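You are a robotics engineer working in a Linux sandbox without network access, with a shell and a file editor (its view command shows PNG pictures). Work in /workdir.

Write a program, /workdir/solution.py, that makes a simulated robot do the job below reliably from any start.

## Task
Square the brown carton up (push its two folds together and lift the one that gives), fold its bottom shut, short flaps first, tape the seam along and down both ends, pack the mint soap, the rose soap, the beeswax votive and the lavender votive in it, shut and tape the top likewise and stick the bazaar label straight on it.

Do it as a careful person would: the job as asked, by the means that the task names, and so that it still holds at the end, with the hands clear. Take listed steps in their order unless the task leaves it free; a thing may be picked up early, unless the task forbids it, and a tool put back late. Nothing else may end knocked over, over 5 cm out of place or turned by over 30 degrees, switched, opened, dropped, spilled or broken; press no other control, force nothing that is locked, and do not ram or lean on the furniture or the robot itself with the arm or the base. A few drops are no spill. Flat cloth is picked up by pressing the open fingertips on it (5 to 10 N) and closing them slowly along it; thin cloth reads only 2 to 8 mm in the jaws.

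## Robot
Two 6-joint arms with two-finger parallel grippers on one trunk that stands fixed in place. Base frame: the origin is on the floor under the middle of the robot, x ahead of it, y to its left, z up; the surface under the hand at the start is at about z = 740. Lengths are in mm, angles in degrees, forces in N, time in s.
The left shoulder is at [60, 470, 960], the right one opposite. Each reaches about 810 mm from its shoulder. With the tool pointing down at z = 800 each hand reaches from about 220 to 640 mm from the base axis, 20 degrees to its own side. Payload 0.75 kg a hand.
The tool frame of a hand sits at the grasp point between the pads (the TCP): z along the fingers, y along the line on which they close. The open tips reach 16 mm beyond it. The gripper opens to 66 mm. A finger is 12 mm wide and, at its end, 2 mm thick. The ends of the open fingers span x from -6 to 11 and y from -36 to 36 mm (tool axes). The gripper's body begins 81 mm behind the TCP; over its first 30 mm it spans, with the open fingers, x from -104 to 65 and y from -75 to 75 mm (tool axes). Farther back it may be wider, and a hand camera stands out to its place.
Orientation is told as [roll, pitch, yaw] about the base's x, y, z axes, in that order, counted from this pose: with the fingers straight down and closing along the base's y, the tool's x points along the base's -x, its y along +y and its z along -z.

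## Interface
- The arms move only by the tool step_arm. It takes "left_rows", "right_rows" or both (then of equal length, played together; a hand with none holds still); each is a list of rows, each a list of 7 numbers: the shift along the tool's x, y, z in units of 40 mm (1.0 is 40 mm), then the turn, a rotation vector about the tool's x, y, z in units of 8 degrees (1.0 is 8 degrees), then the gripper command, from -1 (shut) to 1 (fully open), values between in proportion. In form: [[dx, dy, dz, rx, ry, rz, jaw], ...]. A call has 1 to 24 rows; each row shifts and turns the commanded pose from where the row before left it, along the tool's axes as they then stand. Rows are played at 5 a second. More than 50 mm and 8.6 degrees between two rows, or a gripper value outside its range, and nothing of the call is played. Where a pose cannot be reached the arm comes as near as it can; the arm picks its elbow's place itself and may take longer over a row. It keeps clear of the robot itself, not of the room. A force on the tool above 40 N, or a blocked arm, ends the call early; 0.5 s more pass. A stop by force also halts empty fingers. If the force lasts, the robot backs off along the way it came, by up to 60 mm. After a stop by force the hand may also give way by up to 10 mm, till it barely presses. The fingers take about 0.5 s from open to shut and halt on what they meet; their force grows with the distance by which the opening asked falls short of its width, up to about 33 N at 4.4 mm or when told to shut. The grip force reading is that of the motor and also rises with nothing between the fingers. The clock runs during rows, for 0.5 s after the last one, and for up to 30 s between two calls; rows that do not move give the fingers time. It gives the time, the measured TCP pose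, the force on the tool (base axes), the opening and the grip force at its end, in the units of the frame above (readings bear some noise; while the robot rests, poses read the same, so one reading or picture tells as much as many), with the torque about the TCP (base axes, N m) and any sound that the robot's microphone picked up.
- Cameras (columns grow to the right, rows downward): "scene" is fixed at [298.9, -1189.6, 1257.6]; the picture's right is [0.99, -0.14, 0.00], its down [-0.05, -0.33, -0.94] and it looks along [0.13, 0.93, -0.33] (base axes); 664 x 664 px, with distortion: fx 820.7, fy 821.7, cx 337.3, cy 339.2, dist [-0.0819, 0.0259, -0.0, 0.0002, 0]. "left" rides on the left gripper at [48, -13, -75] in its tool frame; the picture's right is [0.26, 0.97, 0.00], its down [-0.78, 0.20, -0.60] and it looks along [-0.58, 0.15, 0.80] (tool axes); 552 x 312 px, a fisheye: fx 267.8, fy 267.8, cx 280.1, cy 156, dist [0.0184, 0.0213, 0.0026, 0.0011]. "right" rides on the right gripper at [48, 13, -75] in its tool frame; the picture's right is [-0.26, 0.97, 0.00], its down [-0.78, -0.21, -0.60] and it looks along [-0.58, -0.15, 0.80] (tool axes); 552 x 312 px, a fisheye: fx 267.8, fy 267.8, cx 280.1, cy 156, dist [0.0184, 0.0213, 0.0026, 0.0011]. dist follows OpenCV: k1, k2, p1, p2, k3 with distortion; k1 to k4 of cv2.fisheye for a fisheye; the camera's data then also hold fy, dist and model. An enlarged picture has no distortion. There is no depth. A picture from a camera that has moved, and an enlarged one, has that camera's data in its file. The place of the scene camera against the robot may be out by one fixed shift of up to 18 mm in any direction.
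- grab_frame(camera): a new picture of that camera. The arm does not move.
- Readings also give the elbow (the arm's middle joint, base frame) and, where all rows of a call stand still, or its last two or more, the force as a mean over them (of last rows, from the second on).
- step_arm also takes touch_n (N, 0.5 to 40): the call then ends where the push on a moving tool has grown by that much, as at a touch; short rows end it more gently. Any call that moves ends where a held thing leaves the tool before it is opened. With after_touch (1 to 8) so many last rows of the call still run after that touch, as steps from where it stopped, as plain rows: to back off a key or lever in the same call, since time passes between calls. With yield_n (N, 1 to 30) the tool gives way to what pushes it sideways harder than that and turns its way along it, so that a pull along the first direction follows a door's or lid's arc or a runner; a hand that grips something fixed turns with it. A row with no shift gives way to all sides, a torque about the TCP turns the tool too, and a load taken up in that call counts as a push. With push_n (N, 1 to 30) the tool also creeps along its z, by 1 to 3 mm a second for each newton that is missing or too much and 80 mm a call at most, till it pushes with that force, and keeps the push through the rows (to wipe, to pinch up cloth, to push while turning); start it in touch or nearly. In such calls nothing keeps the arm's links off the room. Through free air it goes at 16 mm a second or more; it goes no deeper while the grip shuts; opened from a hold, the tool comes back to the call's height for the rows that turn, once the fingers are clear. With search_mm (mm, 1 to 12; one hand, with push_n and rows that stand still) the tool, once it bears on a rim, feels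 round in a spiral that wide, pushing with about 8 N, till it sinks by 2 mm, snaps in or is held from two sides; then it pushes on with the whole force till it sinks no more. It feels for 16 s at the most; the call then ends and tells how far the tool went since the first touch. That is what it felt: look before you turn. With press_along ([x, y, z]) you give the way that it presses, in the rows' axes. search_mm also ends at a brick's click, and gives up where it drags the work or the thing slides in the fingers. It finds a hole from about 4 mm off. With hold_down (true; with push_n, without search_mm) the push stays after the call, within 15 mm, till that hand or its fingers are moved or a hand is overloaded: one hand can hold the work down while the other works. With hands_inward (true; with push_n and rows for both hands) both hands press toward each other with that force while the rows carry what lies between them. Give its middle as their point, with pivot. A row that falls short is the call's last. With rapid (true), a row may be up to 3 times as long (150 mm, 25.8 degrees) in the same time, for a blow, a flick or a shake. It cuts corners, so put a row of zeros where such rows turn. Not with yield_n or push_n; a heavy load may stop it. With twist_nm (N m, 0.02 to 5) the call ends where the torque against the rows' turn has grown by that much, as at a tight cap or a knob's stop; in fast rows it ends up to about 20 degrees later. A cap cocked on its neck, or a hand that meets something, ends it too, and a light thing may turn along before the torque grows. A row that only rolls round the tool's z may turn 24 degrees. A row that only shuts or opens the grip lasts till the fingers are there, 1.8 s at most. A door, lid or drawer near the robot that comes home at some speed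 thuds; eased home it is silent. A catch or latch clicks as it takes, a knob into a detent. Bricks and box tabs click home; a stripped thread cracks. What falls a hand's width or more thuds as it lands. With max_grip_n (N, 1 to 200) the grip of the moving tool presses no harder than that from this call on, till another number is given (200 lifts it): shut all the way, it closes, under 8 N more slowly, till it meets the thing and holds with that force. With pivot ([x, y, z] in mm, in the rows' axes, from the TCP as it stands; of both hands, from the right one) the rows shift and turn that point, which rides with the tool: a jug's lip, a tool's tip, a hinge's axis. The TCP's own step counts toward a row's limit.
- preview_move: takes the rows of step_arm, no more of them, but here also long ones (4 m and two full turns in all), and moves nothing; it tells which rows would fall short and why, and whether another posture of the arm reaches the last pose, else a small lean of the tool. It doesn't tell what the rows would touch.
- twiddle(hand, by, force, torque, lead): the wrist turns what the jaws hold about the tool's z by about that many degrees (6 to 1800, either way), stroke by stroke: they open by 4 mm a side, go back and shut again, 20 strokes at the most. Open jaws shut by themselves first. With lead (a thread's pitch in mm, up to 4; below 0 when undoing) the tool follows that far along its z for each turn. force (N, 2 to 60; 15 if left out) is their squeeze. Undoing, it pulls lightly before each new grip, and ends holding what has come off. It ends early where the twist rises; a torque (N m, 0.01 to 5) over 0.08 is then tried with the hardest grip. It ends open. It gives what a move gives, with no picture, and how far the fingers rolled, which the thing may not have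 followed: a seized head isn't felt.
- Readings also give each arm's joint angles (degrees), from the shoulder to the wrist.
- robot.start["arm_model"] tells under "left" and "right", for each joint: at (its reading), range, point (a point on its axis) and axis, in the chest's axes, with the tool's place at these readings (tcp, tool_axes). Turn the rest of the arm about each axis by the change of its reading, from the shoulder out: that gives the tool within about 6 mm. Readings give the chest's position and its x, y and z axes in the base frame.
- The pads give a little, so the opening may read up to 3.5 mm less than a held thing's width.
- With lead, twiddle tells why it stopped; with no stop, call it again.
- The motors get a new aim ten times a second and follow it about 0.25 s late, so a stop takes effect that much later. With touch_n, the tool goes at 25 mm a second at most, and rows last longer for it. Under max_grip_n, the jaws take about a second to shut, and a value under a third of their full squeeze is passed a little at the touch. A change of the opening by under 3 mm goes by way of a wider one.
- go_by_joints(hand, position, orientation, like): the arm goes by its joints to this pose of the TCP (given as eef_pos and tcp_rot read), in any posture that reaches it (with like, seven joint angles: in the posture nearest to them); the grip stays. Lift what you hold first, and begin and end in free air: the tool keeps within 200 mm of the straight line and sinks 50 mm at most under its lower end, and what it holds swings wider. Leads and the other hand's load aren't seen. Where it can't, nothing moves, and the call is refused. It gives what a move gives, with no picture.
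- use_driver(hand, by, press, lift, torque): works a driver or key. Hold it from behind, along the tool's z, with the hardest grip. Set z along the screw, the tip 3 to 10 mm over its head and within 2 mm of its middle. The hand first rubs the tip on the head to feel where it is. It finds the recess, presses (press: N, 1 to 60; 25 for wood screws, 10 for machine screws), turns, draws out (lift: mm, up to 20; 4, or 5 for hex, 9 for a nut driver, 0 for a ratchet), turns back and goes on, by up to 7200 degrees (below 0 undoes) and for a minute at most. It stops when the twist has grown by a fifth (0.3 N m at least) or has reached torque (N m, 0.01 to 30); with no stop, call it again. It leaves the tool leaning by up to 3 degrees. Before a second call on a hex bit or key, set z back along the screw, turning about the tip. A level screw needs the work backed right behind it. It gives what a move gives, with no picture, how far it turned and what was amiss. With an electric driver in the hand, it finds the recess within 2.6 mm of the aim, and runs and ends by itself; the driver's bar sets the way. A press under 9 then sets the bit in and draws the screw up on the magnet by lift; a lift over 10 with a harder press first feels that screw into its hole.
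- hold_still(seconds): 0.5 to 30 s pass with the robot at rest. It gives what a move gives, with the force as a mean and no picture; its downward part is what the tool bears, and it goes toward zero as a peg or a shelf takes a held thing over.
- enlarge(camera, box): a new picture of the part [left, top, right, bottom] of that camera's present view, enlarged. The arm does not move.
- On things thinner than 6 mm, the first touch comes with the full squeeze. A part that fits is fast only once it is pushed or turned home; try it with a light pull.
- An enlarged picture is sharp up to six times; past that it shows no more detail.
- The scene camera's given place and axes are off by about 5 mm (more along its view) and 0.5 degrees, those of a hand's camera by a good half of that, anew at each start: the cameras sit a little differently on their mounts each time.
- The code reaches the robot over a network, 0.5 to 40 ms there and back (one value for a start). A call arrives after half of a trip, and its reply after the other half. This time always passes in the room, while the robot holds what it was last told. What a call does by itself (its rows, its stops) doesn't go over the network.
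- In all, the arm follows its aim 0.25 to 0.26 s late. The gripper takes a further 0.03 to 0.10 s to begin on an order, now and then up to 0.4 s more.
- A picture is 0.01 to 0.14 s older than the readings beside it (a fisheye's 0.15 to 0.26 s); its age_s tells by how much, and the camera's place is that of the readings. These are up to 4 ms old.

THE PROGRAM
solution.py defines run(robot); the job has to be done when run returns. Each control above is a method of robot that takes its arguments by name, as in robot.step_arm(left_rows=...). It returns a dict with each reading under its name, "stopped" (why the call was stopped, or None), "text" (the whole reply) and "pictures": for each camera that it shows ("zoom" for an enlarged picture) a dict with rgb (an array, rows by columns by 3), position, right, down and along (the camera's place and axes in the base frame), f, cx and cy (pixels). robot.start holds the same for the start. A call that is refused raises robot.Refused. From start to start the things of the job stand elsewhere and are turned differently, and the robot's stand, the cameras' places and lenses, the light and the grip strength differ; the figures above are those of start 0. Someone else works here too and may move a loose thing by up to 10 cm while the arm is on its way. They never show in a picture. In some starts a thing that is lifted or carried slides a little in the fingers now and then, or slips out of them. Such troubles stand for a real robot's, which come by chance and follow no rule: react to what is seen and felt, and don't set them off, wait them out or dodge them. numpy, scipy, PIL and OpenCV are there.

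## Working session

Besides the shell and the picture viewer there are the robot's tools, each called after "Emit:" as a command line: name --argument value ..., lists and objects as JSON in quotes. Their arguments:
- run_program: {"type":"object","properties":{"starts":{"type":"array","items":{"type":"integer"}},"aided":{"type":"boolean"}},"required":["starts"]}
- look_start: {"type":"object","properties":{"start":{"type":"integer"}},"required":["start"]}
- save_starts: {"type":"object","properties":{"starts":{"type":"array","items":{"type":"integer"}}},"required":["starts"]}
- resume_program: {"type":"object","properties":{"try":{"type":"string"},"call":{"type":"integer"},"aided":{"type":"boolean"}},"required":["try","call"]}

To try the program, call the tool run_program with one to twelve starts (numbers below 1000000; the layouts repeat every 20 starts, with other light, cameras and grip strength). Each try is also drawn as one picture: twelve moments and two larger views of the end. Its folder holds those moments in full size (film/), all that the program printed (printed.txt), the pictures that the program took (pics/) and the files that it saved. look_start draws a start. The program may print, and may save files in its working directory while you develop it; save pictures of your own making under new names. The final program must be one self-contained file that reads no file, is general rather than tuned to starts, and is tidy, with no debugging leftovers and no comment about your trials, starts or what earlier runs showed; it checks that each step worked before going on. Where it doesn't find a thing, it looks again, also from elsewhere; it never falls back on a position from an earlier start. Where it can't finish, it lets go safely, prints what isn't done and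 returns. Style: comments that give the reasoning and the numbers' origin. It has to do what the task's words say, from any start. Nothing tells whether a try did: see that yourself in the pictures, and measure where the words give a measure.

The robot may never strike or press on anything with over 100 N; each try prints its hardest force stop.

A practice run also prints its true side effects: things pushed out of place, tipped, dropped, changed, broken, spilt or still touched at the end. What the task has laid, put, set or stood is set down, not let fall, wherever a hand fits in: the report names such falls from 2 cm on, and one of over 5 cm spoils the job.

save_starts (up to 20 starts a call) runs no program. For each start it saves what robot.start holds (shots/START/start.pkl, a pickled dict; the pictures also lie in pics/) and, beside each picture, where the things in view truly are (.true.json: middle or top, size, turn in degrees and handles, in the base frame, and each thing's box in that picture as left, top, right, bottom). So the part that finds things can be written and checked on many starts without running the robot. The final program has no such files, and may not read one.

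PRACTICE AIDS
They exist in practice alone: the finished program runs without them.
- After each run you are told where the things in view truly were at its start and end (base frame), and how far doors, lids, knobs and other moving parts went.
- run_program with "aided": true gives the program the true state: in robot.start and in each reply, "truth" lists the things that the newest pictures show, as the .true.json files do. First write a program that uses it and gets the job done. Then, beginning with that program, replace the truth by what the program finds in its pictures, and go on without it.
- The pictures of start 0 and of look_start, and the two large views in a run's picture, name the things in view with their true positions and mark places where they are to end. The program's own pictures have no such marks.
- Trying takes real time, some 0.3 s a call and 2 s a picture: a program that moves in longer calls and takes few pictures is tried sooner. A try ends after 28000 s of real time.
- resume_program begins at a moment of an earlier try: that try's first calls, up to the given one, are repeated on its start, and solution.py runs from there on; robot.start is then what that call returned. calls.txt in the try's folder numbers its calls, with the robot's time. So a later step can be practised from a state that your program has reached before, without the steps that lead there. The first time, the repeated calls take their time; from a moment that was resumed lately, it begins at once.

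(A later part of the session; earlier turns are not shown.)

Emit:
run_program --starts '[1,17,6,12,13,0,21,37,32,33]' --aided true

```text
start 1: the program ran to its end; ended at 161 s after 66 calls; force stops 0; side effects: none; picture: runs/089_start1/film.png
truly, at the start (base frame, mm): brown carton middle [381.0, -147.0, 742.0], turned -97.0 degrees; mint soap middle [339.0, 46.0, 753.0], turned 58.0 degrees; brown carton inside top [337.0, -141.0, 818.0], turned -97.0 degrees; rose soap middle [600.0, -125.0, 753.0], turned 38.0 degrees; beeswax votive middle [461.0, 15.0, 758.0], turned 168.0 degrees; lavender votive middle [427.0, 91.0, 758.0], turned 20.0 degrees; bazaar label middle [571.0, 117.0, 815.0], turned -86.0 degrees; brown carton left wall middle [385.0, -112.0, 748.0], turned to 2.0 degrees (shut 90.0, open 0.0); brown carton back wall middle [363.0, -296.0, 751.0], turned to 178.0 degrees (shut 90.0, open 0.0); brown carton front bottom flap middle [293.0, -136.0, 742.0], turned to 0.0 degrees (shut 90.0, open 0.0); brown carton left bottom flap middle [301.0, -102.0, 748.0], turned to 0.0 degrees (shut 90.0, open 0.0); brown carton front top flap middle [469.0, -158.0, 742.0], turned to 0.0 degrees (shut 90.0, open 0.0); brown carton left top flap middle [470.0, -122.0, 748.0], turned to 0.0 degrees (shut 90.0, open 0.0); brown carton back bottom flap middle [274.0, -285.0, 751.0], turned to 0.0 degrees (shut 90.0, open 0.0); brown carton back top flap middle [451.0, -307.0, 751.0], turned to 0.0 degrees (shut 90.0, open 0.0); label feeder middle [597.0, 119.0, 777.0], turned -86.0 degrees
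truly, at the end (base frame, mm): brown carton middle [381.0, -147.0, 742.0], turned -97.0 degrees; mint soap middle [339.0, 46.0, 753.0], turned 58.0 degrees; brown carton inside top [337.0, -141.0, 818.0], turned -97.0 degrees; rose soap middle [600.0, -125.0, 753.0], turned 38.0 degrees; beeswax votive middle [461.0, 15.0, 758.0], turned 168.0 degrees; lavender votive middle [427.0, 91.0, 758.0], turned 20.0 degrees; bazaar label middle [571.0, 117.0, 815.0], turned -86.0 degrees; brown carton right wall middle [358.0, -331.0, 744.0], turned to 2.0 degrees (shut 90.0, open 0.0); red tape gun middle [463.0, -498.0, 769.0], turned 14.0 degrees; brown carton right bottom flap middle [274.0, -320.0, 744.0], turned to -0.0 degrees (shut 90.0, open 0.0); brown carton back wall middle [363.0, -296.0, 751.0], turned to 178.0 degrees (shut 90.0, open 0.0); brown carton back bottom flap middle [274.0, -285.0, 751.0], turned to 0.0 degrees (shut 90.0, open 0.0); brown carton back top flap middle [451.0, -307.0, 751.0], turned to 0.0 degrees (shut 90.0, open 0.0); label feeder middle [597.0, 119.0, 777.0], turned -86.0 degrees; brown carton front bottom flap middle [293.0, -136.0, 742.0], turned to 0.0 degrees (shut 90.0, open 0.0)
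truly, parts that move: brown carton left wall turns from 90 (shut) to 0 (open) degrees: 2 at the start, 2 to 2 on the way, 2 at the end; brown carton back wall turns from 90 (shut) to 0 (open) degrees: 178 at the start, 178 to 178 on the way, 178 at the end; brown carton front bottom flap turns from 90 (shut) to 0 (open) degrees: 0 at the start, 0 to 0 on the way, 0 at the end; brown carton left bottom flap turns from 90 (shut) to 0 (open) degrees: 0 at the start, 0 to 0 on the way, 0 at the end; brown carton front top flap turns from 90 (shut) to 0 (open) degrees: 0 at the start, 0 to 0 on the way, 0 at the end; brown carton left top flap turns from 90 (shut) to 0 (open) degrees: 0 at the start, 0 to 0 on the way, 0 at the end; brown carton back bottom flap turns from 90 (shut) to 0 (open) degrees: 0 at the start, 0 to 0 on the way, 0 at the end; brown carton back top flap turns from 90 (shut) to 0 (open) degrees: 0 at the start, 0 to 0 on the way, 0 at the end

start 17: the program ran to its end; ended at 166 s after 67 calls; force stops 0; side effects: none; picture: runs/089_start17/film.png
truly, at the start (base frame, mm): brown carton middle [391.0, -79.0, 742.0], turned -80.0 degrees; mint soap middle [576.0, 30.0, 753.0], turned 157.0 degrees; brown carton inside top [347.0, -87.0, 818.0], turned -80.0 degrees; rose soap middle [450.0, 274.0, 753.0], turned -162.0 degrees; beeswax votive middle [380.0, 184.0, 758.0], turned 60.0 degrees; lavender votive middle [396.0, 111.0, 758.0], turned -87.0 degrees; bazaar label middle [593.0, 203.0, 815.0], turned -71.0 degrees; brown carton left bottom flap middle [301.0, -59.0, 748.0], turned to 0.0 degrees (shut 90.0, open 0.0); brown carton front bottom flap middle [304.0, -94.0, 742.0], turned to 0.0 degrees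 (shut 90.0, open 0.0); brown carton left wall middle [385.0, -44.0, 748.0], turned to 2.0 degrees (shut 90.0, open 0.0); label feeder middle [618.0, 212.0, 777.0], turned -71.0 degrees; brown carton left top flap middle [469.0, -30.0, 748.0], turned to 0.0 degrees (shut 90.0, open 0.0); brown carton back bottom flap middle [329.0, -242.0, 751.0], turned to 0.0 degrees (shut 90.0, open 0.0); brown carton front top flap middle [479.0, -64.0, 742.0], turned to 0.0 degrees (shut 90.0, open 0.0); brown carton back wall middle [416.0, -227.0, 751.0], turned to 178.0 degrees (shut 90.0, open 0.0); brown carton right bottom flap middle [339.0, -276.0, 744.0], turned to -0.0 degrees (shut 90.0, open 0.0)
truly, at the end (base frame, mm): brown carton middle [391.0, -79.0, 742.0], turned -80.0 degrees; mint soap middle [290.0, 114.0, 753.0], turned -166.0 degrees; brown carton inside top [347.0, -87.0, 818.0], turned -80.0 degrees; rose soap middle [450.0, 274.0, 753.0], turned -162.0 degrees; beeswax votive middle [380.0, 184.0, 758.0], turned 60.0 degrees; lavender votive middle [396.0, 111.0, 758.0], turned -87.0 degrees; bazaar label middle [593.0, 203.0, 815.0], turned -71.0 degrees; brown carton right bottom flap middle [339.0, -276.0, 744.0], turned to -0.0 degrees (shut 90.0, open 0.0); brown carton back bottom flap middle [329.0, -242.0, 751.0], turned to 0.0 degrees (shut 90.0, open 0.0); brown carton right wall middle [422.0, -262.0, 744.0], turned to 2.0 degrees (shut 90.0, open 0.0); brown carton back wall middle [416.0, -227.0, 751.0], turned to 178.0 degrees (shut 90.0, open 0.0); red tape gun middle [554.0, -413.0, 769.0], turned 16.0 degrees; brown carton right top flap middle [506.0, -247.0, 744.0], turned to -0.0 degrees (shut 90.0, open 0.0); brown carton back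 top flap middle [504.0, -212.0, 751.0], turned to 0.0 degrees (shut 90.0, open 0.0); label feeder middle [618.0, 212.0, 777.0], turned -71.0 degrees; brown carton left wall middle [385.0, -44.0, 748.0], turned to 2.0 degrees (shut 90.0, open 0.0)
truly, parts that move: brown carton left bottom flap turns from 90 (shut) to 0 (open) degrees: 0 at the start, 0 to 0 on the way, 0 at the end; brown carton front bottom flap turns from 90 (shut) to 0 (open) degrees: 0 at the start, 0 to 0 on the way, 0 at the end; brown carton left wall turns from 90 (shut) to 0 (open) degrees: 2 at the start, 2 to 2 on the way, 2 at the end; brown carton left top flap turns from 90 (shut) to 0 (open) degrees: 0 at the start, 0 to 0 on the way, 0 at the end; brown carton back bottom flap turns from 90 (shut) to 0 (open) degrees: 0 at the start, 0 to 0 on the way, 0 at the end; brown carton front top flap turns from 90 (shut) to 0 (open) degrees: 0 at the start, 0 to 0 on the way, 0 at the end; brown carton back wall turns from 90 (shut) to 0 (open) degrees: 178 at the start, 178 to 178 on the way, 178 at the end; brown carton right bottom flap turns from 90 (shut) to 0 (open) degrees: -0 at the start, -0 to -0 on the way, -0 at the end

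start 6: the program ran to its end; ended at 168 s after 75 calls; force stops 0; side effects: none; picture: runs/089_start6/film.png
truly, at the start (base frame, mm): brown carton middle [460.0, -200.0, 742.0], turned -90.0 degrees; mint soap middle [486.0, -53.0, 753.0], turned -88.0 degrees; brown carton inside top [415.0, -200.0, 818.0], turned -90.0 degrees; rose soap middle [516.0, 127.0, 753.0], turned 97.0 degrees; beeswax votive middle [319.0, 124.0, 758.0], turned -165.0 degrees; lavender votive middle [343.0, -8.0, 758.0], turned 25.0 degrees; bazaar label middle [625.0, 70.0, 815.0], turned -90.0 degrees; brown carton left bottom flap middle [375.0, -165.0, 748.0], turned to 0.0 degrees (shut 90.0, open 0.0); brown carton left wall middle [460.0, -165.0, 748.0], turned to 2.0 degrees (shut 90.0, open 0.0); brown carton front bottom flap middle [371.0, -200.0, 742.0], turned to 0.0 degrees (shut 90.0, open 0.0); brown carton left top flap middle [545.0, -165.0, 748.0], turned to 0.0 degrees (shut 90.0, open 0.0); brown carton front top flap middle [549.0, -200.0, 742.0], turned to 0.0 degrees (shut 90.0, open 0.0); brown carton back wall middle [460.0, -350.0, 751.0], turned to 178.0 degrees (shut 90.0, open 0.0); brown carton back bottom flap middle [371.0, -350.0, 751.0], turned to 0.0 degrees (shut 90.0, open 0.0); brown carton back top flap middle [549.0, -350.0, 751.0], turned to 0.0 degrees (shut 90.0, open 0.0); label feeder middle [651.0, 70.0, 777.0], turned -90.0 degrees
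truly, at the end (base frame, mm): brown carton middle [460.0, -200.0, 742.0], turned -90.0 degrees; mint soap middle [456.0, 27.0, 753.0], turned -30.0 degrees; brown carton inside top [415.0, -200.0, 818.0], turned -90.0 degrees; rose soap middle [516.0, 127.0, 753.0], turned 97.0 degrees; beeswax votive middle [319.0, 124.0, 758.0], turned -165.0 degrees; lavender votive middle [343.0, -8.0, 758.0], turned 25.0 degrees; bazaar label middle [625.0, 70.0, 815.0], turned -90.0 degrees; brown carton back bottom flap middle [371.0, -350.0, 751.0], turned to 0.0 degrees (shut 90.0, open 0.0); brown carton back wall middle [460.0, -350.0, 751.0], turned to 178.0 degrees (shut 90.0, open 0.0); red tape gun middle [504.0, -601.0, 769.0], turned 10.0 degrees; brown carton back top flap middle [549.0, -350.0, 751.0], turned to 0.0 degrees (shut 90.0, open 0.0); brown carton front bottom flap middle [371.0, -200.0, 742.0], turned to 0.0 degrees (shut 90.0, open 0.0); brown carton left bottom flap middle [375.0, -165.0, 748.0], turned to 0.0 degrees (shut 90.0, open 0.0); brown carton left wall middle [460.0, -165.0, 748.0], turned to 2.0 degrees (shut 90.0, open 0.0)
truly, parts that move: brown carton left bottom flap turns from 90 (shut) to 0 (open) degrees: 0 at the start, 0 to 0 on the way, 0 at the end; brown carton left wall turns from 90 (shut) to 0 (open) degrees: 2 at the start, 2 to 2 on the way, 2 at the end; brown carton front bottom flap turns from 90 (shut) to 0 (open) degrees: 0 at the start, 0 to 0 on the way, 0 at the end; brown carton left top flap turns from 90 (shut) to 0 (open) degrees: 0 at the start, 0 to 0 on the way, 0 at the end; brown carton front top flap turns from 90 (shut) to 0 (open) degrees: 0 at the start, 0 to 0 on the way, 0 at the end; brown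 carton back wall turns from 90 (shut) to 0 (open) degrees: 178 at the start, 178 to 178 on the way, 178 at the end; brown carton back bottom flap turns from 90 (shut) to 0 (open) degrees: 0 at the start, 0 to 0 on the way, 0 at the end; brown carton back top flap turns from 90 (shut) to 0 (open) degrees: 0 at the start, 0 to 0 on the way, 0 at the end

start 12: the program ran to its end; ended at 171 s after 72 calls; force stops 0; side effects: none; picture: runs/089_start12/film.png
truly, at the start (base frame, mm): brown carton middle [460.0, -100.0, 742.0], turned -90.0 degrees; mint soap middle [523.0, 79.0, 753.0], turned 117.0 degrees; brown carton inside top [415.0, -100.0, 818.0], turned -90.0 degrees; rose soap middle [494.0, 236.0, 753.0], turned -41.0 degrees; beeswax votive middle [345.0, 150.0, 758.0], turned 126.0 degrees; lavender votive middle [619.0, 51.0, 758.0], turned 103.0 degrees; bazaar label middle [625.0, 170.0, 815.0], turned -90.0 degrees; brown carton left bottom flap middle [375.0, -65.0, 748.0], turned to 0.0 degrees (shut 90.0, open 0.0); brown carton front bottom flap middle [371.0, -100.0, 742.0], turned to 0.0 degrees (shut 90.0, open 0.0); brown carton left wall middle [460.0, -65.0, 748.0], turned to 2.0 degrees (shut 90.0, open 0.0); brown carton back bottom flap middle [371.0, -250.0, 751.0], turned to 0.0 degrees (shut 90.0, open 0.0); brown carton back wall middle [460.0, -250.0, 751.0], turned to 178.0 degrees (shut 90.0, open 0.0); brown carton left top flap middle [545.0, -65.0, 748.0], turned to 0.0 degrees (shut 90.0, open 0.0); brown carton front top flap middle [549.0, -100.0, 742.0], turned to 0.0 degrees (shut 90.0, open 0.0); brown carton back top flap middle [549.0, -250.0, 751.0], turned to 0.0 degrees (shut 90.0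, open 0.0); label feeder middle [651.0, 170.0, 777.0], turned -90.0 degrees
truly, at the end (base frame, mm): brown carton middle [460.0, -100.0, 742.0], turned -90.0 degrees; mint soap middle [523.0, 79.0, 753.0], turned 117.0 degrees; brown carton inside top [415.0, -100.0, 818.0], turned -90.0 degrees; rose soap middle [494.0, 236.0, 753.0], turned -41.0 degrees; beeswax votive middle [345.0, 150.0, 758.0], turned 126.0 degrees; lavender votive middle [398.0, 80.0, 758.0], turned 88.0 degrees; bazaar label middle [625.0, 170.0, 815.0], turned -90.0 degrees; brown carton right bottom flap middle [375.0, -285.0, 744.0], turned to -0.0 degrees (shut 90.0, open 0.0); red tape gun middle [504.0, -501.0, 769.0], turned 10.0 degrees; brown carton back bottom flap middle [371.0, -250.0, 751.0], turned to 0.0 degrees (shut 90.0, open 0.0); brown carton back wall middle [460.0, -250.0, 751.0], turned to 178.0 degrees (shut 90.0, open 0.0); brown carton back top flap middle [549.0, -250.0, 751.0], turned to 0.0 degrees (shut 90.0, open 0.0)
truly, parts that move: brown carton left bottom flap turns from 90 (shut) to 0 (open) degrees: 0 at the start, 0 to 0 on the way, 0 at the end; brown carton front bottom flap turns from 90 (shut) to 0 (open) degrees: 0 at the start, 0 to 0 on the way, 0 at the end; brown carton left wall turns from 90 (shut) to 0 (open) degrees: 2 at the start, 2 to 2 on the way, 2 at the end; brown carton back bottom flap turns from 90 (shut) to 0 (open) degrees: 0 at the start, 0 to 0 on the way, 0 at the end; brown carton back wall turns from 90 (shut) to 0 (open) degrees: 178 at the start, 178 to 178 on the way, 178 at the end; brown carton left top flap turns from 90 (shut) to 0 (open) degrees: 0 at the start, 0 to 0 on the way, 0 at the end; brown carton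 front top flap turns from 90 (shut) to 0 (open) degrees: 0 at the start, 0 to 0 on the way, 0 at the end; brown carton back top flap turns from 90 (shut) to 0 (open) degrees: 0 at the start, 0 to 0 on the way, 0 at the end

start 13: the program ran to its end; ended at 164 s after 71 calls; force stops 0; side effects: none; picture: runs/089_start13/film.png
truly, at the start (base frame, mm): brown carton middle [460.0, -50.0, 742.0], turned -90.0 degrees; mint soap middle [413.0, 246.0, 753.0], turned -174.0 degrees; brown carton inside top [415.0, -50.0, 818.0], turned -90.0 degrees; rose soap middle [516.0, 263.0, 753.0], turned -86.0 degrees; beeswax votive middle [401.0, 97.0, 758.0], turned 82.0 degrees; lavender votive middle [643.0, 102.0, 758.0], turned 173.0 degrees; bazaar label middle [625.0, 220.0, 815.0], turned -90.0 degrees; brown carton front bottom flap middle [371.0, -50.0, 742.0], turned to 0.0 degrees (shut 90.0, open 0.0); brown carton left bottom flap middle [375.0, -15.0, 748.0], turned to 0.0 degrees (shut 90.0, open 0.0); brown carton back bottom flap middle [371.0, -200.0, 751.0], turned to 0.0 degrees (shut 90.0, open 0.0); brown carton left wall middle [460.0, -15.0, 748.0], turned to 2.0 degrees (shut 90.0, open 0.0); brown carton back wall middle [460.0, -200.0, 751.0], turned to 178.0 degrees (shut 90.0, open 0.0); brown carton right bottom flap middle [375.0, -235.0, 744.0], turned to -0.0 degrees (shut 90.0, open 0.0); label feeder middle [651.0, 220.0, 777.0], turned -90.0 degrees; brown carton right wall middle [460.0, -235.0, 744.0], turned to 2.0 degrees (shut 90.0, open 0.0); brown carton left top flap middle [545.0, -15.0, 748.0], turned to 0.0 degrees (shut 90.0, open 0.0)
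truly, at the end (base frame, mm): brown carton middle [460.0, -50.0, 742.0], turned -90.0 degrees; mint soap middle [413.0, 246.0, 753.0], turned -174.0 degrees; brown carton inside top [415.0, -50.0, 818.0], turned -90.0 degrees; rose soap middle [516.0, 263.0, 753.0], turned -86.0 degrees; beeswax votive middle [401.0, 97.0, 758.0], turned 82.0 degrees; lavender votive middle [484.0, 139.0, 758.0], turned 130.0 degrees; bazaar label middle [625.0, 220.0, 815.0], turned -90.0 degrees; red tape gun middle [504.0, -451.0, 769.0], turned 10.0 degrees; brown carton right bottom flap middle [375.0, -235.0, 744.0], turned to -0.0 degrees (shut 90.0, open 0.0); brown carton back bottom flap middle [371.0, -200.0, 751.0], turned to 0.0 degrees (shut 90.0, open 0.0); brown carton right wall middle [460.0, -235.0, 744.0], turned to 2.0 degrees (shut 90.0, open 0.0); brown carton back wall middle [460.0, -200.0, 751.0], turned to 178.0 degrees (shut 90.0, open 0.0); brown carton left bottom flap middle [375.0, -15.0, 748.0], turned to 0.0 degrees (shut 90.0, open 0.0); brown carton right top flap middle [545.0, -235.0, 744.0], turned to -0.0 degrees (shut 90.0, open 0.0)
truly, parts that move: brown carton front bottom flap turns from 90 (shut) to 0 (open) degrees: 0 at the start, 0 to 0 on the way, 0 at the end; brown carton left bottom flap turns from 90 (shut) to 0 (open) degrees: 0 at the start, 0 to 0 on the way, 0 at the end; brown carton back bottom flap turns from 90 (shut) to 0 (open) degrees: 0 at the start, 0 to 0 on the way, 0 at the end; brown carton left wall turns from 90 (shut) to 0 (open) degrees: 2 at the start, 2 to 2 on the way, 2 at the end; brown carton back wall turns from 90 (shut) to 0 (open) degrees: 178 at the start, 178 to 178 on the way, 178 at the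 end; brown carton right bottom flap turns from 90 (shut) to 0 (open) degrees: -0 at the start, -0 to -0 on the way, -0 at the end; brown carton right wall turns from 90 (shut) to 0 (open) degrees: 2 at the start, 2 to 2 on the way, 2 at the end; brown carton left top flap turns from 90 (shut) to 0 (open) degrees: 0 at the start, 0 to 0 on the way, 0 at the end

start 0: the program ran to its end; ended at 135 s after 45 calls; force stops 0; side effects: none; picture: runs/089_start0/film.png
truly, at the start (base frame, mm): mint soap middle [352.0, 87.0, 753.0], turned 80.0 degrees; brown carton inside top [429.0, -99.0, 818.0], turned -97.0 degrees; rose soap middle [454.0, 107.0, 753.0], turned 168.0 degrees; beeswax votive middle [385.0, 200.0, 758.0], turned 64.0 degrees; lavender votive middle [567.0, 69.0, 758.0], turned 111.0 degrees; bazaar label middle [561.0, 187.0, 815.0], turned -75.0 degrees; brown carton back bottom flap middle [366.0, -242.0, 751.0], turned to 0.0 degrees (shut 90.0, open 0.0); brown carton front bottom flap middle [385.0, -93.0, 742.0], turned to 0.0 degrees (shut 90.0, open 0.0); brown carton left bottom flap middle [393.0, -59.0, 748.0], turned to 0.0 degrees (shut 90.0, open 0.0); brown carton right bottom flap middle [365.0, -277.0, 744.0], turned to -0.0 degrees (shut 90.0, open 0.0); brown carton back wall middle [454.0, -253.0, 751.0], turned to 178.0 degrees (shut 90.0, open 0.0); brown carton left wall middle [477.0, -70.0, 748.0], turned to 2.0 degrees (shut 90.0, open 0.0); brown carton right wall middle [449.0, -288.0, 744.0], turned to 2.0 degrees (shut 90.0, open 0.0); label feeder middle [586.0, 194.0, 777.0], turned -75.0 degrees; brown carton back top flap middle [542.0, -265.0, 751.0], turned to 0.0 degrees (shut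 90.0, open 0.0); brown carton left top flap middle [562.0, -81.0, 748.0], turned to 0.0 degrees (shut 90.0, open 0.0)
truly, at the end (base frame, mm): mint soap middle [352.0, 87.0, 753.0], turned 80.0 degrees; brown carton inside top [429.0, -99.0, 818.0], turned -97.0 degrees; rose soap middle [454.0, 107.0, 753.0], turned 168.0 degrees; beeswax votive middle [385.0, 200.0, 758.0], turned 64.0 degrees; lavender votive middle [567.0, 69.0, 758.0], turned 111.0 degrees; bazaar label middle [561.0, 187.0, 815.0], turned -75.0 degrees; brown carton right bottom flap middle [365.0, -277.0, 744.0], turned to -0.0 degrees (shut 90.0, open 0.0); red tape gun middle [516.0, -468.0, 769.0], turned 22.0 degrees; brown carton back bottom flap middle [366.0, -242.0, 751.0], turned to 0.0 degrees (shut 90.0, open 0.0); brown carton right wall middle [449.0, -288.0, 744.0], turned to 2.0 degrees (shut 90.0, open 0.0); brown carton back wall middle [454.0, -253.0, 751.0], turned to 178.0 degrees (shut 90.0, open 0.0); brown carton right top flap middle [533.0, -299.0, 744.0], turned to -0.0 degrees (shut 90.0, open 0.0); label feeder middle [586.0, 194.0, 777.0], turned -75.0 degrees; brown carton back top flap middle [542.0, -265.0, 751.0], turned to 0.0 degrees (shut 90.0, open 0.0)
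truly, parts that move: brown carton back bottom flap turns from 90 (shut) to 0 (open) degrees: 0 at the start, 0 to 0 on the way, 0 at the end; brown carton front bottom flap turns from 90 (shut) to 0 (open) degrees: 0 at the start, 0 to 0 on the way, 0 at the end; brown carton left bottom flap turns from 90 (shut) to 0 (open) degrees: 0 at the start, 0 to 0 on the way, 0 at the end; brown carton right bottom flap turns from 90 (shut) to 0 (open) degrees: -0 at the start, -0 to -0 on the way, -0 at the end; brown carton back wall turns from 90 (shut) to 0 (open) degrees: 178 at the start, 178 to 178 on the way, 178 at the end; brown carton left wall turns from 90 (shut) to 0 (open) degrees: 2 at the start, 2 to 2 on the way, 2 at the end; brown carton right wall turns from 90 (shut) to 0 (open) degrees: 2 at the start, 2 to 2 on the way, 2 at the end; brown carton back top flap turns from 90 (shut) to 0 (open) degrees: 0 at the start, 0 to 0 on the way, 0 at the end

start 21: the program ran to its end; ended at 166 s after 74 calls; force stops 0; side effects: none; picture: runs/089_start21/film.png
truly, at the start (base frame, mm): mint soap middle [339.0, 46.0, 753.0], turned 58.0 degrees; brown carton inside top [337.0, -141.0, 818.0], turned -97.0 degrees; rose soap middle [600.0, -125.0, 753.0], turned 38.0 degrees; beeswax votive middle [461.0, 15.0, 758.0], turned 168.0 degrees; lavender votive middle [427.0, 91.0, 758.0], turned 20.0 degrees; bazaar label middle [571.0, 117.0, 815.0], turned -86.0 degrees; brown carton back wall middle [363.0, -296.0, 751.0], turned to 178.0 degrees (shut 90.0, open 0.0); brown carton back bottom flap middle [274.0, -285.0, 751.0], turned to 0.0 degrees (shut 90.0, open 0.0); brown carton left wall middle [385.0, -112.0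, 748.0], turned to 2.0 degrees (shut 90.0, open 0.0); brown carton front bottom flap middle [293.0, -136.0, 742.0], turned to 0.0 degrees (shut 90.0, open 0.0); brown carton back top flap middle [451.0, -307.0, 751.0], turned to 0.0 degrees (shut 90.0, open 0.0); brown carton right wall middle [358.0, -331.0, 744.0], turned to 2.0 degrees (shut 90.0, open 0.0); brown carton left bottom flap middle [301.0, -102.0, 748.0], turned to 0.0 degrees (shut 90.0, open 0.0); brown carton front top flap middle [469.0, -158.0, 742.0], turned to 0.0 degrees (shut 90.0, open 0.0); brown carton right bottom flap middle [274.0, -320.0, 744.0], turned to -0.0 degrees (shut 90.0, open 0.0); brown carton left top flap middle [470.0, -122.0, 748.0], turned to 0.0 degrees (shut 90.0, open 0.0)
truly, at the end (base frame, mm): mint soap middle [339.0, 46.0, 753.0], turned 58.0 degrees; brown carton inside top [337.0, -141.0, 818.0], turned -97.0 degrees; rose soap middle [522.0, -617.0, 753.0], turned 148.0 degrees; beeswax votive middle [461.0, 15.0, 758.0], turned 168.0 degrees; lavender votive middle [427.0, 91.0, 758.0], turned 20.0 degrees; bazaar label middle [571.0, 117.0, 815.0], turned -86.0 degrees; brown carton right wall middle [358.0, -331.0, 744.0], turned to 2.0 degrees (shut 90.0, open 0.0); red tape gun middle [463.0, -498.0, 769.0], turned 14.0 degrees; brown carton right bottom flap middle [274.0, -320.0, 744.0], turned to -0.0 degrees (shut 90.0, open 0.0); brown carton back wall middle [363.0, -296.0, 751.0], turned to 178.0 degrees (shut 90.0, open 0.0); brown carton back bottom flap middle [274.0, -285.0, 751.0], turned to 0.0 degrees (shut 90.0, open 0.0); brown carton right top flap middle [443.0, -341.0, 744.0], turned to -0.0 degrees (shut 90.0, open 0.0); brown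 carton back top flap middle [451.0, -307.0, 751.0], turned to 0.0 degrees (shut 90.0, open 0.0); label feeder middle [597.0, 119.0, 777.0], turned -86.0 degrees; brown carton front bottom flap middle [293.0, -136.0, 742.0], turned to 0.0 degrees (shut 90.0, open 0.0)
truly, parts that move: brown carton back wall turns from 90 (shut) to 0 (open) degrees: 178 at the start, 178 to 178 on the way, 178 at the end; brown carton back bottom flap turns from 90 (shut) to 0 (open) degrees: 0 at the start, 0 to 0 on the way, 0 at the end; brown carton left wall turns from 90 (shut) to 0 (open) degrees: 2 at the start, 2 to 2 on the way, 2 at the end; brown carton front bottom flap turns from 90 (shut) to 0 (open) degrees: 0 at the start, 0 to 0 on the way, 0 at the end; brown carton back top flap turns from 90 (shut) to 0 (open) degrees: 0 at the start, 0 to 0 on the way, 0 at the end; brown carton right wall turns from 90 (shut) to 0 (open) degrees: 2 at the start, 2 to 2 on the way, 2 at the end; brown carton left bottom flap turns from 90 (shut) to 0 (open) degrees: 0 at the start, 0 to 0 on the way, 0 at the end; brown carton front top flap turns from 90 (shut) to 0 (open) degrees: 0 at the start, 0 to 0 on the way, 0 at the end

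start 37: the program ran to its end; ended at 167 s after 70 calls; force stops 0; side effects: none; picture: runs/089_start37/film.png
truly, at the start (base frame, mm): brown carton middle [391.0, -79.0, 742.0], turned -80.0 degrees; mint soap middle [576.0, 30.0, 753.0], turned 157.0 degrees; brown carton inside top [347.0, -87.0, 818.0], turned -80.0 degrees; rose soap middle [450.0, 274.0, 753.0], turned -162.0 degrees; beeswax votive middle [380.0, 184.0, 758.0], turned 60.0 degrees; lavender votive middle [396.0, 111.0, 758.0], turned -87.0 degrees; bazaar label middle [593.0, 203.0, 815.0], turned -71.0 degrees; brown carton left wall middle [385.0, -44.0, 748.0], turned to 2.0 degrees (shut 90.0, open 0.0); brown carton left bottom flap middle [301.0, -59.0, 748.0], turned to 0.0 degrees (shut 90.0, open 0.0); brown carton front bottom flap middle [304.0, -94.0, 742.0], turned to 0.0 degrees (shut 90.0, open 0.0); brown carton left top flap middle [469.0, -30.0, 748.0], turned to 0.0 degrees (shut 90.0, open 0.0); brown carton front top flap middle [479.0, -64.0, 742.0], turned to 0.0 degrees (shut 90.0, open 0.0); brown carton back wall middle [416.0, -227.0, 751.0], turned to 178.0 degrees (shut 90.0, open 0.0); brown carton back bottom flap middle [329.0, -242.0, 751.0], turned to 0.0 degrees (shut 90.0, open 0.0); brown carton back top flap middle [504.0, -212.0, 751.0], turned to 0.0 degrees (shut 90.0, open 0.0); brown carton right wall middle [422.0, -262.0, 744.0], turned to 2.0 degrees (shut 90.0, open 0.0)
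truly, at the end (base frame, mm): mint soap middle [293.0, 97.0, 753.0], turned -162.0 degrees; brown carton inside top [347.0, -87.0, 818.0], turned -80.0 degrees; rose soap middle [450.0, 274.0, 753.0], turned -162.0 degrees; beeswax votive middle [380.0, 184.0, 758.0], turned 60.0 degrees; lavender votive middle [396.0, 111.0, 758.0], turned -87.0 degrees; bazaar label middle [593.0, 203.0, 815.0], turned -71.0 degrees; brown carton right bottom flap middle [339.0, -276.0, 744.0], turned to -0.0 degrees (shut 90.0, open 0.0); brown carton back bottom flap middle [329.0, -242.0, 751.0], turned to 0.0 degrees (shut 90.0, open 0.0); brown carton right wall middle [422.0, -262.0, 744.0], turned to 2.0 degrees (shut 90.0, open 0.0); brown carton back wall middle [416.0, -227.0, 751.0], turned to 178.0 degrees (shut 90.0, open 0.0); red tape gun middle [554.0, -413.0, 769.0], turned 16.0 degrees; brown carton right top flap middle [506.0, -247.0, 744.0], turned to -0.0 degrees (shut 90.0, open 0.0); brown carton back top flap middle [504.0, -212.0, 751.0], turned to 0.0 degrees (shut 90.0, open 0.0); label feeder middle [618.0, 212.0, 777.0], turned -71.0 degrees
truly, parts that move: brown carton left wall turns from 90 (shut) to 0 (open) degrees: 2 at the start, 2 to 2 on the way, 2 at the end; brown carton left bottom flap turns from 90 (shut) to 0 (open) degrees: 0 at the start, 0 to 0 on the way, 0 at the end; brown carton front bottom flap turns from 90 (shut) to 0 (open) degrees: 0 at the start, 0 to 0 on the way, 0 at the end; brown carton left top flap turns from 90 (shut) to 0 (open) degrees: 0 at the start, 0 to 0 on the way, 0 at the end; brown carton front top flap turns from 90 (shut) to 0 (open) degrees: 0 at the start, 0 to 0 on the way, 0 at the end; brown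 carton back wall turns from 90 (shut) to 0 (open) degrees: 178 at the start, 178 to 178 on the way, 178 at the end; brown carton back bottom flap turns from 90 (shut) to 0 (open) degrees: 0 at the start, 0 to 0 on the way, 0 at the end; brown carton back top flap turns from 90 (shut) to 0 (open) degrees: 0 at the start, 0 to 0 on the way, 0 at the end

start 32: the program ran to its end; ended at 161 s after 68 calls; force stops 0; side effects: none; picture: runs/089_start32/film.png
truly, at the start (base frame, mm): brown carton middle [460.0, -100.0, 742.0], turned -90.0 degrees; mint soap middle [523.0, 79.0, 753.0], turned 117.0 degrees; brown carton inside top [415.0, -100.0, 818.0], turned -90.0 degrees; rose soap middle [494.0, 236.0, 753.0], turned -41.0 degrees; beeswax votive middle [345.0, 150.0, 758.0], turned 126.0 degrees; lavender votive middle [619.0, 51.0, 758.0], turned 103.0 degrees; bazaar label middle [625.0, 170.0, 815.0], turned -90.0 degrees; brown carton front bottom flap middle [371.0, -100.0, 742.0], turned to 0.0 degrees (shut 90.0, open 0.0); brown carton left bottom flap middle [375.0, -65.0, 748.0], turned to 0.0 degrees (shut 90.0, open 0.0); brown carton left wall middle [460.0, -65.0, 748.0], turned to 2.0 degrees (shut 90.0, open 0.0); brown carton back bottom flap middle [371.0, -250.0, 751.0], turned to 0.0 degrees (shut 90.0, open 0.0); brown carton back wall middle [460.0, -250.0, 751.0], turned to 178.0 degrees (shut 90.0, open 0.0); brown carton left top flap middle [545.0, -65.0, 748.0], turned to 0.0 degrees (shut 90.0, open 0.0); brown carton front top flap middle [549.0, -100.0, 742.0], turned to 0.0 degrees (shut 90.0, open 0.0); brown carton back top flap middle [549.0, -250.0, 751.0], turned to 0.0 degrees (shut 90.0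, open 0.0); label feeder middle [651.0, 170.0, 777.0], turned -90.0 degrees
truly, at the end (base frame, mm): brown carton middle [460.0, -100.0, 742.0], turned -90.0 degrees; mint soap middle [523.0, 79.0, 753.0], turned 117.0 degrees; brown carton inside top [415.0, -100.0, 818.0], turned -90.0 degrees; rose soap middle [494.0, 236.0, 753.0], turned -41.0 degrees; beeswax votive middle [345.0, 150.0, 758.0], turned 126.0 degrees; lavender votive middle [398.0, 75.0, 758.0], turned 89.0 degrees; bazaar label middle [625.0, 170.0, 815.0], turned -90.0 degrees; brown carton right bottom flap middle [375.0, -285.0, 744.0], turned to -0.0 degrees (shut 90.0, open 0.0); red tape gun middle [504.0, -501.0, 769.0], turned 10.0 degrees; brown carton back bottom flap middle [371.0, -250.0, 751.0], turned to 0.0 degrees (shut 90.0, open 0.0); brown carton back wall middle [460.0, -250.0, 751.0], turned to 178.0 degrees (shut 90.0, open 0.0); brown carton back top flap middle [549.0, -250.0, 751.0], turned to 0.0 degrees (shut 90.0, open 0.0)
truly, parts that move: brown carton front bottom flap turns from 90 (shut) to 0 (open) degrees: 0 at the start, 0 to 0 on the way, 0 at the end; brown carton left bottom flap turns from 90 (shut) to 0 (open) degrees: 0 at the start, 0 to 0 on the way, 0 at the end; brown carton left wall turns from 90 (shut) to 0 (open) degrees: 2 at the start, 2 to 2 on the way, 2 at the end; brown carton back bottom flap turns from 90 (shut) to 0 (open) degrees: 0 at the start, 0 to 0 on the way, 0 at the end; brown carton back wall turns from 90 (shut) to 0 (open) degrees: 178 at the start, 178 to 178 on the way, 178 at the end; brown carton left top flap turns from 90 (shut) to 0 (open) degrees: 0 at the start, 0 to 0 on the way, 0 at the end; brown carton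 front top flap turns from 90 (shut) to 0 (open) degrees: 0 at the start, 0 to 0 on the way, 0 at the end; brown carton back top flap turns from 90 (shut) to 0 (open) degrees: 0 at the start, 0 to 0 on the way, 0 at the end

start 33: the program ran to its end; ended at 159 s after 66 calls; force stops 0; side effects: none; picture: runs/089_start33/film.png
truly, at the start (base frame, mm): brown carton middle [460.0, -50.0, 742.0], turned -90.0 degrees; mint soap middle [413.0, 246.0, 753.0], turned -174.0 degrees; brown carton inside top [415.0, -50.0, 818.0], turned -90.0 degrees; rose soap middle [516.0, 263.0, 753.0], turned -86.0 degrees; beeswax votive middle [401.0, 97.0, 758.0], turned 83.0 degrees; lavender votive middle [643.0, 102.0, 758.0], turned 173.0 degrees; bazaar label middle [625.0, 220.0, 815.0], turned -90.0 degrees; brown carton left bottom flap middle [375.0, -15.0, 748.0], turned to 0.0 degrees (shut 90.0, open 0.0); brown carton front bottom flap middle [371.0, -50.0, 742.0], turned to 0.0 degrees (shut 90.0, open 0.0); brown carton back bottom flap middle [371.0, -200.0, 751.0], turned to 0.0 degrees (shut 90.0, open 0.0); brown carton left wall middle [460.0, -15.0, 748.0], turned to 2.0 degrees (shut 90.0, open 0.0); brown carton right bottom flap middle [375.0, -235.0, 744.0], turned to -0.0 degrees (shut 90.0, open 0.0); brown carton back wall middle [460.0, -200.0, 751.0], turned to 178.0 degrees (shut 90.0, open 0.0); brown carton right wall middle [460.0, -235.0, 744.0], turned to 2.0 degrees (shut 90.0, open 0.0); brown carton left top flap middle [545.0, -15.0, 748.0], turned to 0.0 degrees (shut 90.0, open 0.0); brown carton front top flap middle [549.0, -50.0, 742.0], turned to 0.0 degrees (shut 90.0, open 0.0)
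truly, at the end (base frame, mm): brown carton middle [460.0, -50.0, 742.0], turned -90.0 degrees; mint soap middle [413.0, 246.0, 753.0], turned -174.0 degrees; brown carton inside top [415.0, -50.0, 818.0], turned -90.0 degrees; rose soap middle [516.0, 263.0, 753.0], turned -86.0 degrees; beeswax votive middle [401.0, 97.0, 758.0], turned 83.0 degrees; lavender votive middle [326.0, 177.0, 758.0], turned 134.0 degrees; bazaar label middle [625.0, 220.0, 815.0], turned -90.0 degrees; red tape gun middle [504.0, -451.0, 769.0], turned 10.0 degrees; brown carton right bottom flap middle [375.0, -235.0, 744.0], turned to -0.0 degrees (shut 90.0, open 0.0); brown carton back bottom flap middle [371.0, -200.0, 751.0], turned to 0.0 degrees (shut 90.0, open 0.0); brown carton right wall middle [460.0, -235.0, 744.0], turned to 2.0 degrees (shut 90.0, open 0.0); brown carton back wall middle [460.0, -200.0, 751.0], turned to 178.0 degrees (shut 90.0, open 0.0); brown carton left bottom flap middle [375.0, -15.0, 748.0], turned to 0.0 degrees (shut 90.0, open 0.0); brown carton right top flap middle [545.0, -235.0, 744.0], turned to -0.0 degrees (shut 90.0, open 0.0)
truly, parts that move: brown carton left bottom flap turns from 90 (shut) to 0 (open) degrees: 0 at the start, 0 to 0 on the way, 0 at the end; brown carton front bottom flap turns from 90 (shut) to 0 (open) degrees: 0 at the start, 0 to 0 on the way, 0 at the end; brown carton back bottom flap turns from 90 (shut) to 0 (open) degrees: 0 at the start, 0 to 0 on the way, 0 at the end; brown carton left wall turns from 90 (shut) to 0 (open) degrees: 2 at the start, 2 to 2 on the way, 2 at the end; brown carton right bottom flap turns from 90 (shut) to 0 (open) degrees: -0 at the start, -0 to -0 on the way, -0 at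 the end; brown carton back wall turns from 90 (shut) to 0 (open) degrees: 178 at the start, 178 to 178 on the way, 178 at the end; brown carton right wall turns from 90 (shut) to 0 (open) degrees: 2 at the start, 2 to 2 on the way, 2 at the end; brown carton left top flap turns from 90 (shut) to 0 (open) degrees: 0 at the start, 0 to 0 on the way, 0 at the end
```

```bash
cd /workdir; for s in 1 21 17 37 6 12 32 13 33 0; do echo "== $s"; grep -v "heard\|set the" runs/089_start$s/log.txt | cut -c1-260; done
```

```text
== 1
[50] take rose soap right (24, 10, -66, 0) 18 False 66.0
[55] take rose soap right (24, 10, -66, 0) 18 False 66.0
[59] take rose soap right (24, 10, -66, 0) 18 False 66.0
[64] take rose soap right (24, 10, -66, 0) 18 False 66.0
trouble the rose soap could not be taken
Traceback (most recent call last):
  File "solution.py", line 2456, in run
    try: f(b)
         ~^^^
  File "solution.py", line 2490, in run
    b.park(*SIDE); b.save('1')
                   ~~~~~~^^^^^
  File "solution.py", line 2434, in save
    open(f'ck_{s.n}_{tag}.txt', 'w').write(base64.b64encode(zlib.compress(pickle.dumps(state))).decode())
                                                                          ~~~~~~~~~~~~^^^^^^^
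AttributeError: Can't get local object 'run.<locals>.tk'

== 21
[55] take rose soap right (24, 10, -66, 0) 18 True 48.0
rose soap True [ 493. -663.  148.] [522.0, -617.0, 753.0] 148.0
Traceback (most recent call last):
  File "solution.py", line 2456, in run
    try: f(b)
         ~^^^
  File "solution.py", line 2490, in run
    b.park(*SIDE); b.save('1')
                   ~~~~~~^^^^^
  File "solution.py", line 2434, in save
    open(f'ck_{s.n}_{tag}.txt', 'w').write(base64.b64encode(zlib.compress(pickle.dumps(state))).decode())
                                                                          ~~~~~~~~~~~~^^^^^^^
AttributeError: Can't get local object 'run.<locals>.tk'

== 17
   [45] right grip the mint soap: gap 12 worth -20 az 43 lean 48
[54] take mint soap right (48, 0, 66, -10) 12 True 45.5
mint soap True [302.  69.  14.] [290.0, 114.0, 753.0] -166.0
Traceback (most recent call last):
  File "solution.py", line 2456, in run
    try: f(b)
         ~^^^
  File "solution.py", line 2490, in run
    b.park(*SIDE); b.save('1')
                   ~~~~~~^^^^^
  File "solution.py", line 2434, in save
    open(f'ck_{s.n}_{tag}.txt', 'w').write(base64.b64encode(zlib.compress(pickle.dumps(state))).decode())
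                                                                          ~~~~~~~~~~~~^^^^^^^
AttributeError: Can't get local object 'run.<locals>.tk'

== 37
   [45] right grip the mint soap: gap 12 worth -20 az 44 lean 48
[52] take mint soap right (48, 0, 66, -10) 12 True 45.8
mint soap True [291.  92.  18.] [293.0, 97.0, 753.0] -162.0
Traceback (most recent call last):
  File "solution.py", line 2456, in run
    try: f(b)
         ~^^^
  File "solution.py", line 2490, in run
    b.park(*SIDE); b.save('1')
                   ~~~~~~^^^^^
  File "solution.py", line 2434, in save
    open(f'ck_{s.n}_{tag}.txt', 'w').write(base64.b64encode(zlib.compress(pickle.dumps(state))).decode())
                                                                          ~~~~~~~~~~~~^^^^^^^
AttributeError: Can't get local object 'run.<locals>.tk'

== 6
[56] take mint soap right (24, -10, 90, 0) 8 True 47.4
mint soap True [460.  30. -30.] [456.0, 27.0, 753.0] -30.0
Traceback (most recent call last):
  File "solution.py", line 2456, in run
    try: f(b)
         ~^^^
  File "solution.py", line 2490, in run
    b.park(*SIDE); b.save('1')
                   ~~~~~~^^^^^
  File "solution.py", line 2434, in save
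    open(f'ck_{s.n}_{tag}.txt', 'w').write(base64.b64encode(zlib.compress(pickle.dumps(state))).decode())
                                                                          ~~~~~~~~~~~~^^^^^^^
AttributeError: Can't get local object 'run.<locals>.tk'

== 12
   [45] left grip the lavender votive: gap 0 worth -11 az -27 lean 38
   [51] left grip the lavender votive: gap 0 worth -11 az -27 lean 38
[61] take lavender votive left (24, 30, 15, 0) 0 True 48.3
lavender votive True [ 387.   79. -106.] [398.0, 80.0, 758.0] 88.0
Traceback (most recent call last):
  File "solution.py", line 2456, in run
    try: f(b)
         ~^^^
  File "solution.py", line 2490, in run
    b.park(*SIDE); b.save('1')
                   ~~~~~~^^^^^
  File "solution.py", line 2434, in save
    open(f'ck_{s.n}_{tag}.txt', 'w').write(base64.b64encode(zlib.compress(pickle.dumps(state))).decode())
                                                                          ~~~~~~~~~~~~^^^^^^^
AttributeError: Can't get local object 'run.<locals>.tk'

== 32
   [45] left grip the lavender votive: gap 0 worth -11 az -26 lean 38
[55] take lavender votive left (24, 30, 15, 0) 0 True 49.0
lavender votive True [ 386.   75. -100.] [398.0, 75.0, 758.0] 89.0
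Traceback (most recent call last):
  File "solution.py", line 2456, in run
    try: f(b)
         ~^^^
  File "solution.py", line 2490, in run
    b.park(*SIDE); b.save('1')
                   ~~~~~~^^^^^
  File "solution.py", line 2434, in save
    open(f'ck_{s.n}_{tag}.txt', 'w').write(base64.b64encode(zlib.compress(pickle.dumps(state))).decode())
                                                                          ~~~~~~~~~~~~^^^^^^^
AttributeError: Can't get local object 'run.<locals>.tk'

== 13
   [45] left grip the lavender votive: gap -0 worth -15 az -6 lean 55
[57] take lavender votive left (48, 30, 60, 0) 0 True 52.2
lavender votive True [ 484.  141. -136.] [484.0, 139.0, 758.0] 130.0
Traceback (most recent call last):
  File "solution.py", line 2456, in run
    try: f(b)
         ~^^^
  File "solution.py", line 2490, in run
    b.park(*SIDE); b.save('1')
                   ~~~~~~^^^^^
  File "solution.py", line 2434, in save
    open(f'ck_{s.n}_{tag}.txt', 'w').write(base64.b64encode(zlib.compress(pickle.dumps(state))).decode())
                                                                          ~~~~~~~~~~~~^^^^^^^
AttributeError: Can't get local object 'run.<locals>.tk'

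== 33
   [45] left grip the lavender votive: gap 1 worth -19 az -23 lean 43
[55] take lavender votive left (32, 30, 30, 0) 1 True 47.5
lavender votive True [ 330.  171. -140.] [326.0, 177.0, 758.0] 134.0
Traceback (most recent call last):
  File "solution.py", line 2456, in run
    try: f(b)
         ~^^^
  File "solution.py", line 2490, in run
    b.park(*SIDE); b.save('1')
                   ~~~~~~^^^^^
  File "solution.py", line 2434, in save
    open(f'ck_{s.n}_{tag}.txt', 'w').write(base64.b64encode(zlib.compress(pickle.dumps(state))).decode())
                                                                          ~~~~~~~~~~~~^^^^^^^
AttributeError: Can't get local object 'run.<locals>.tk'

== 0
Traceback (most recent call last):
  File "solution.py", line 2456, in run
    try: f(b)
         ~^^^
  File "solution.py", line 2490, in run
    b.park(*SIDE); b.save('1')
                   ~~~~~~^^^^^
  File "solution.py", line 2434, in save
    open(f'ck_{s.n}_{tag}.txt', 'w').write(base64.b64encode(zlib.compress(pickle.dumps(state))).decode())
                                                                          ~~~~~~~~~~~~^^^^^^^
AttributeError: Can't get local object 'run.<locals>.tk'
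```

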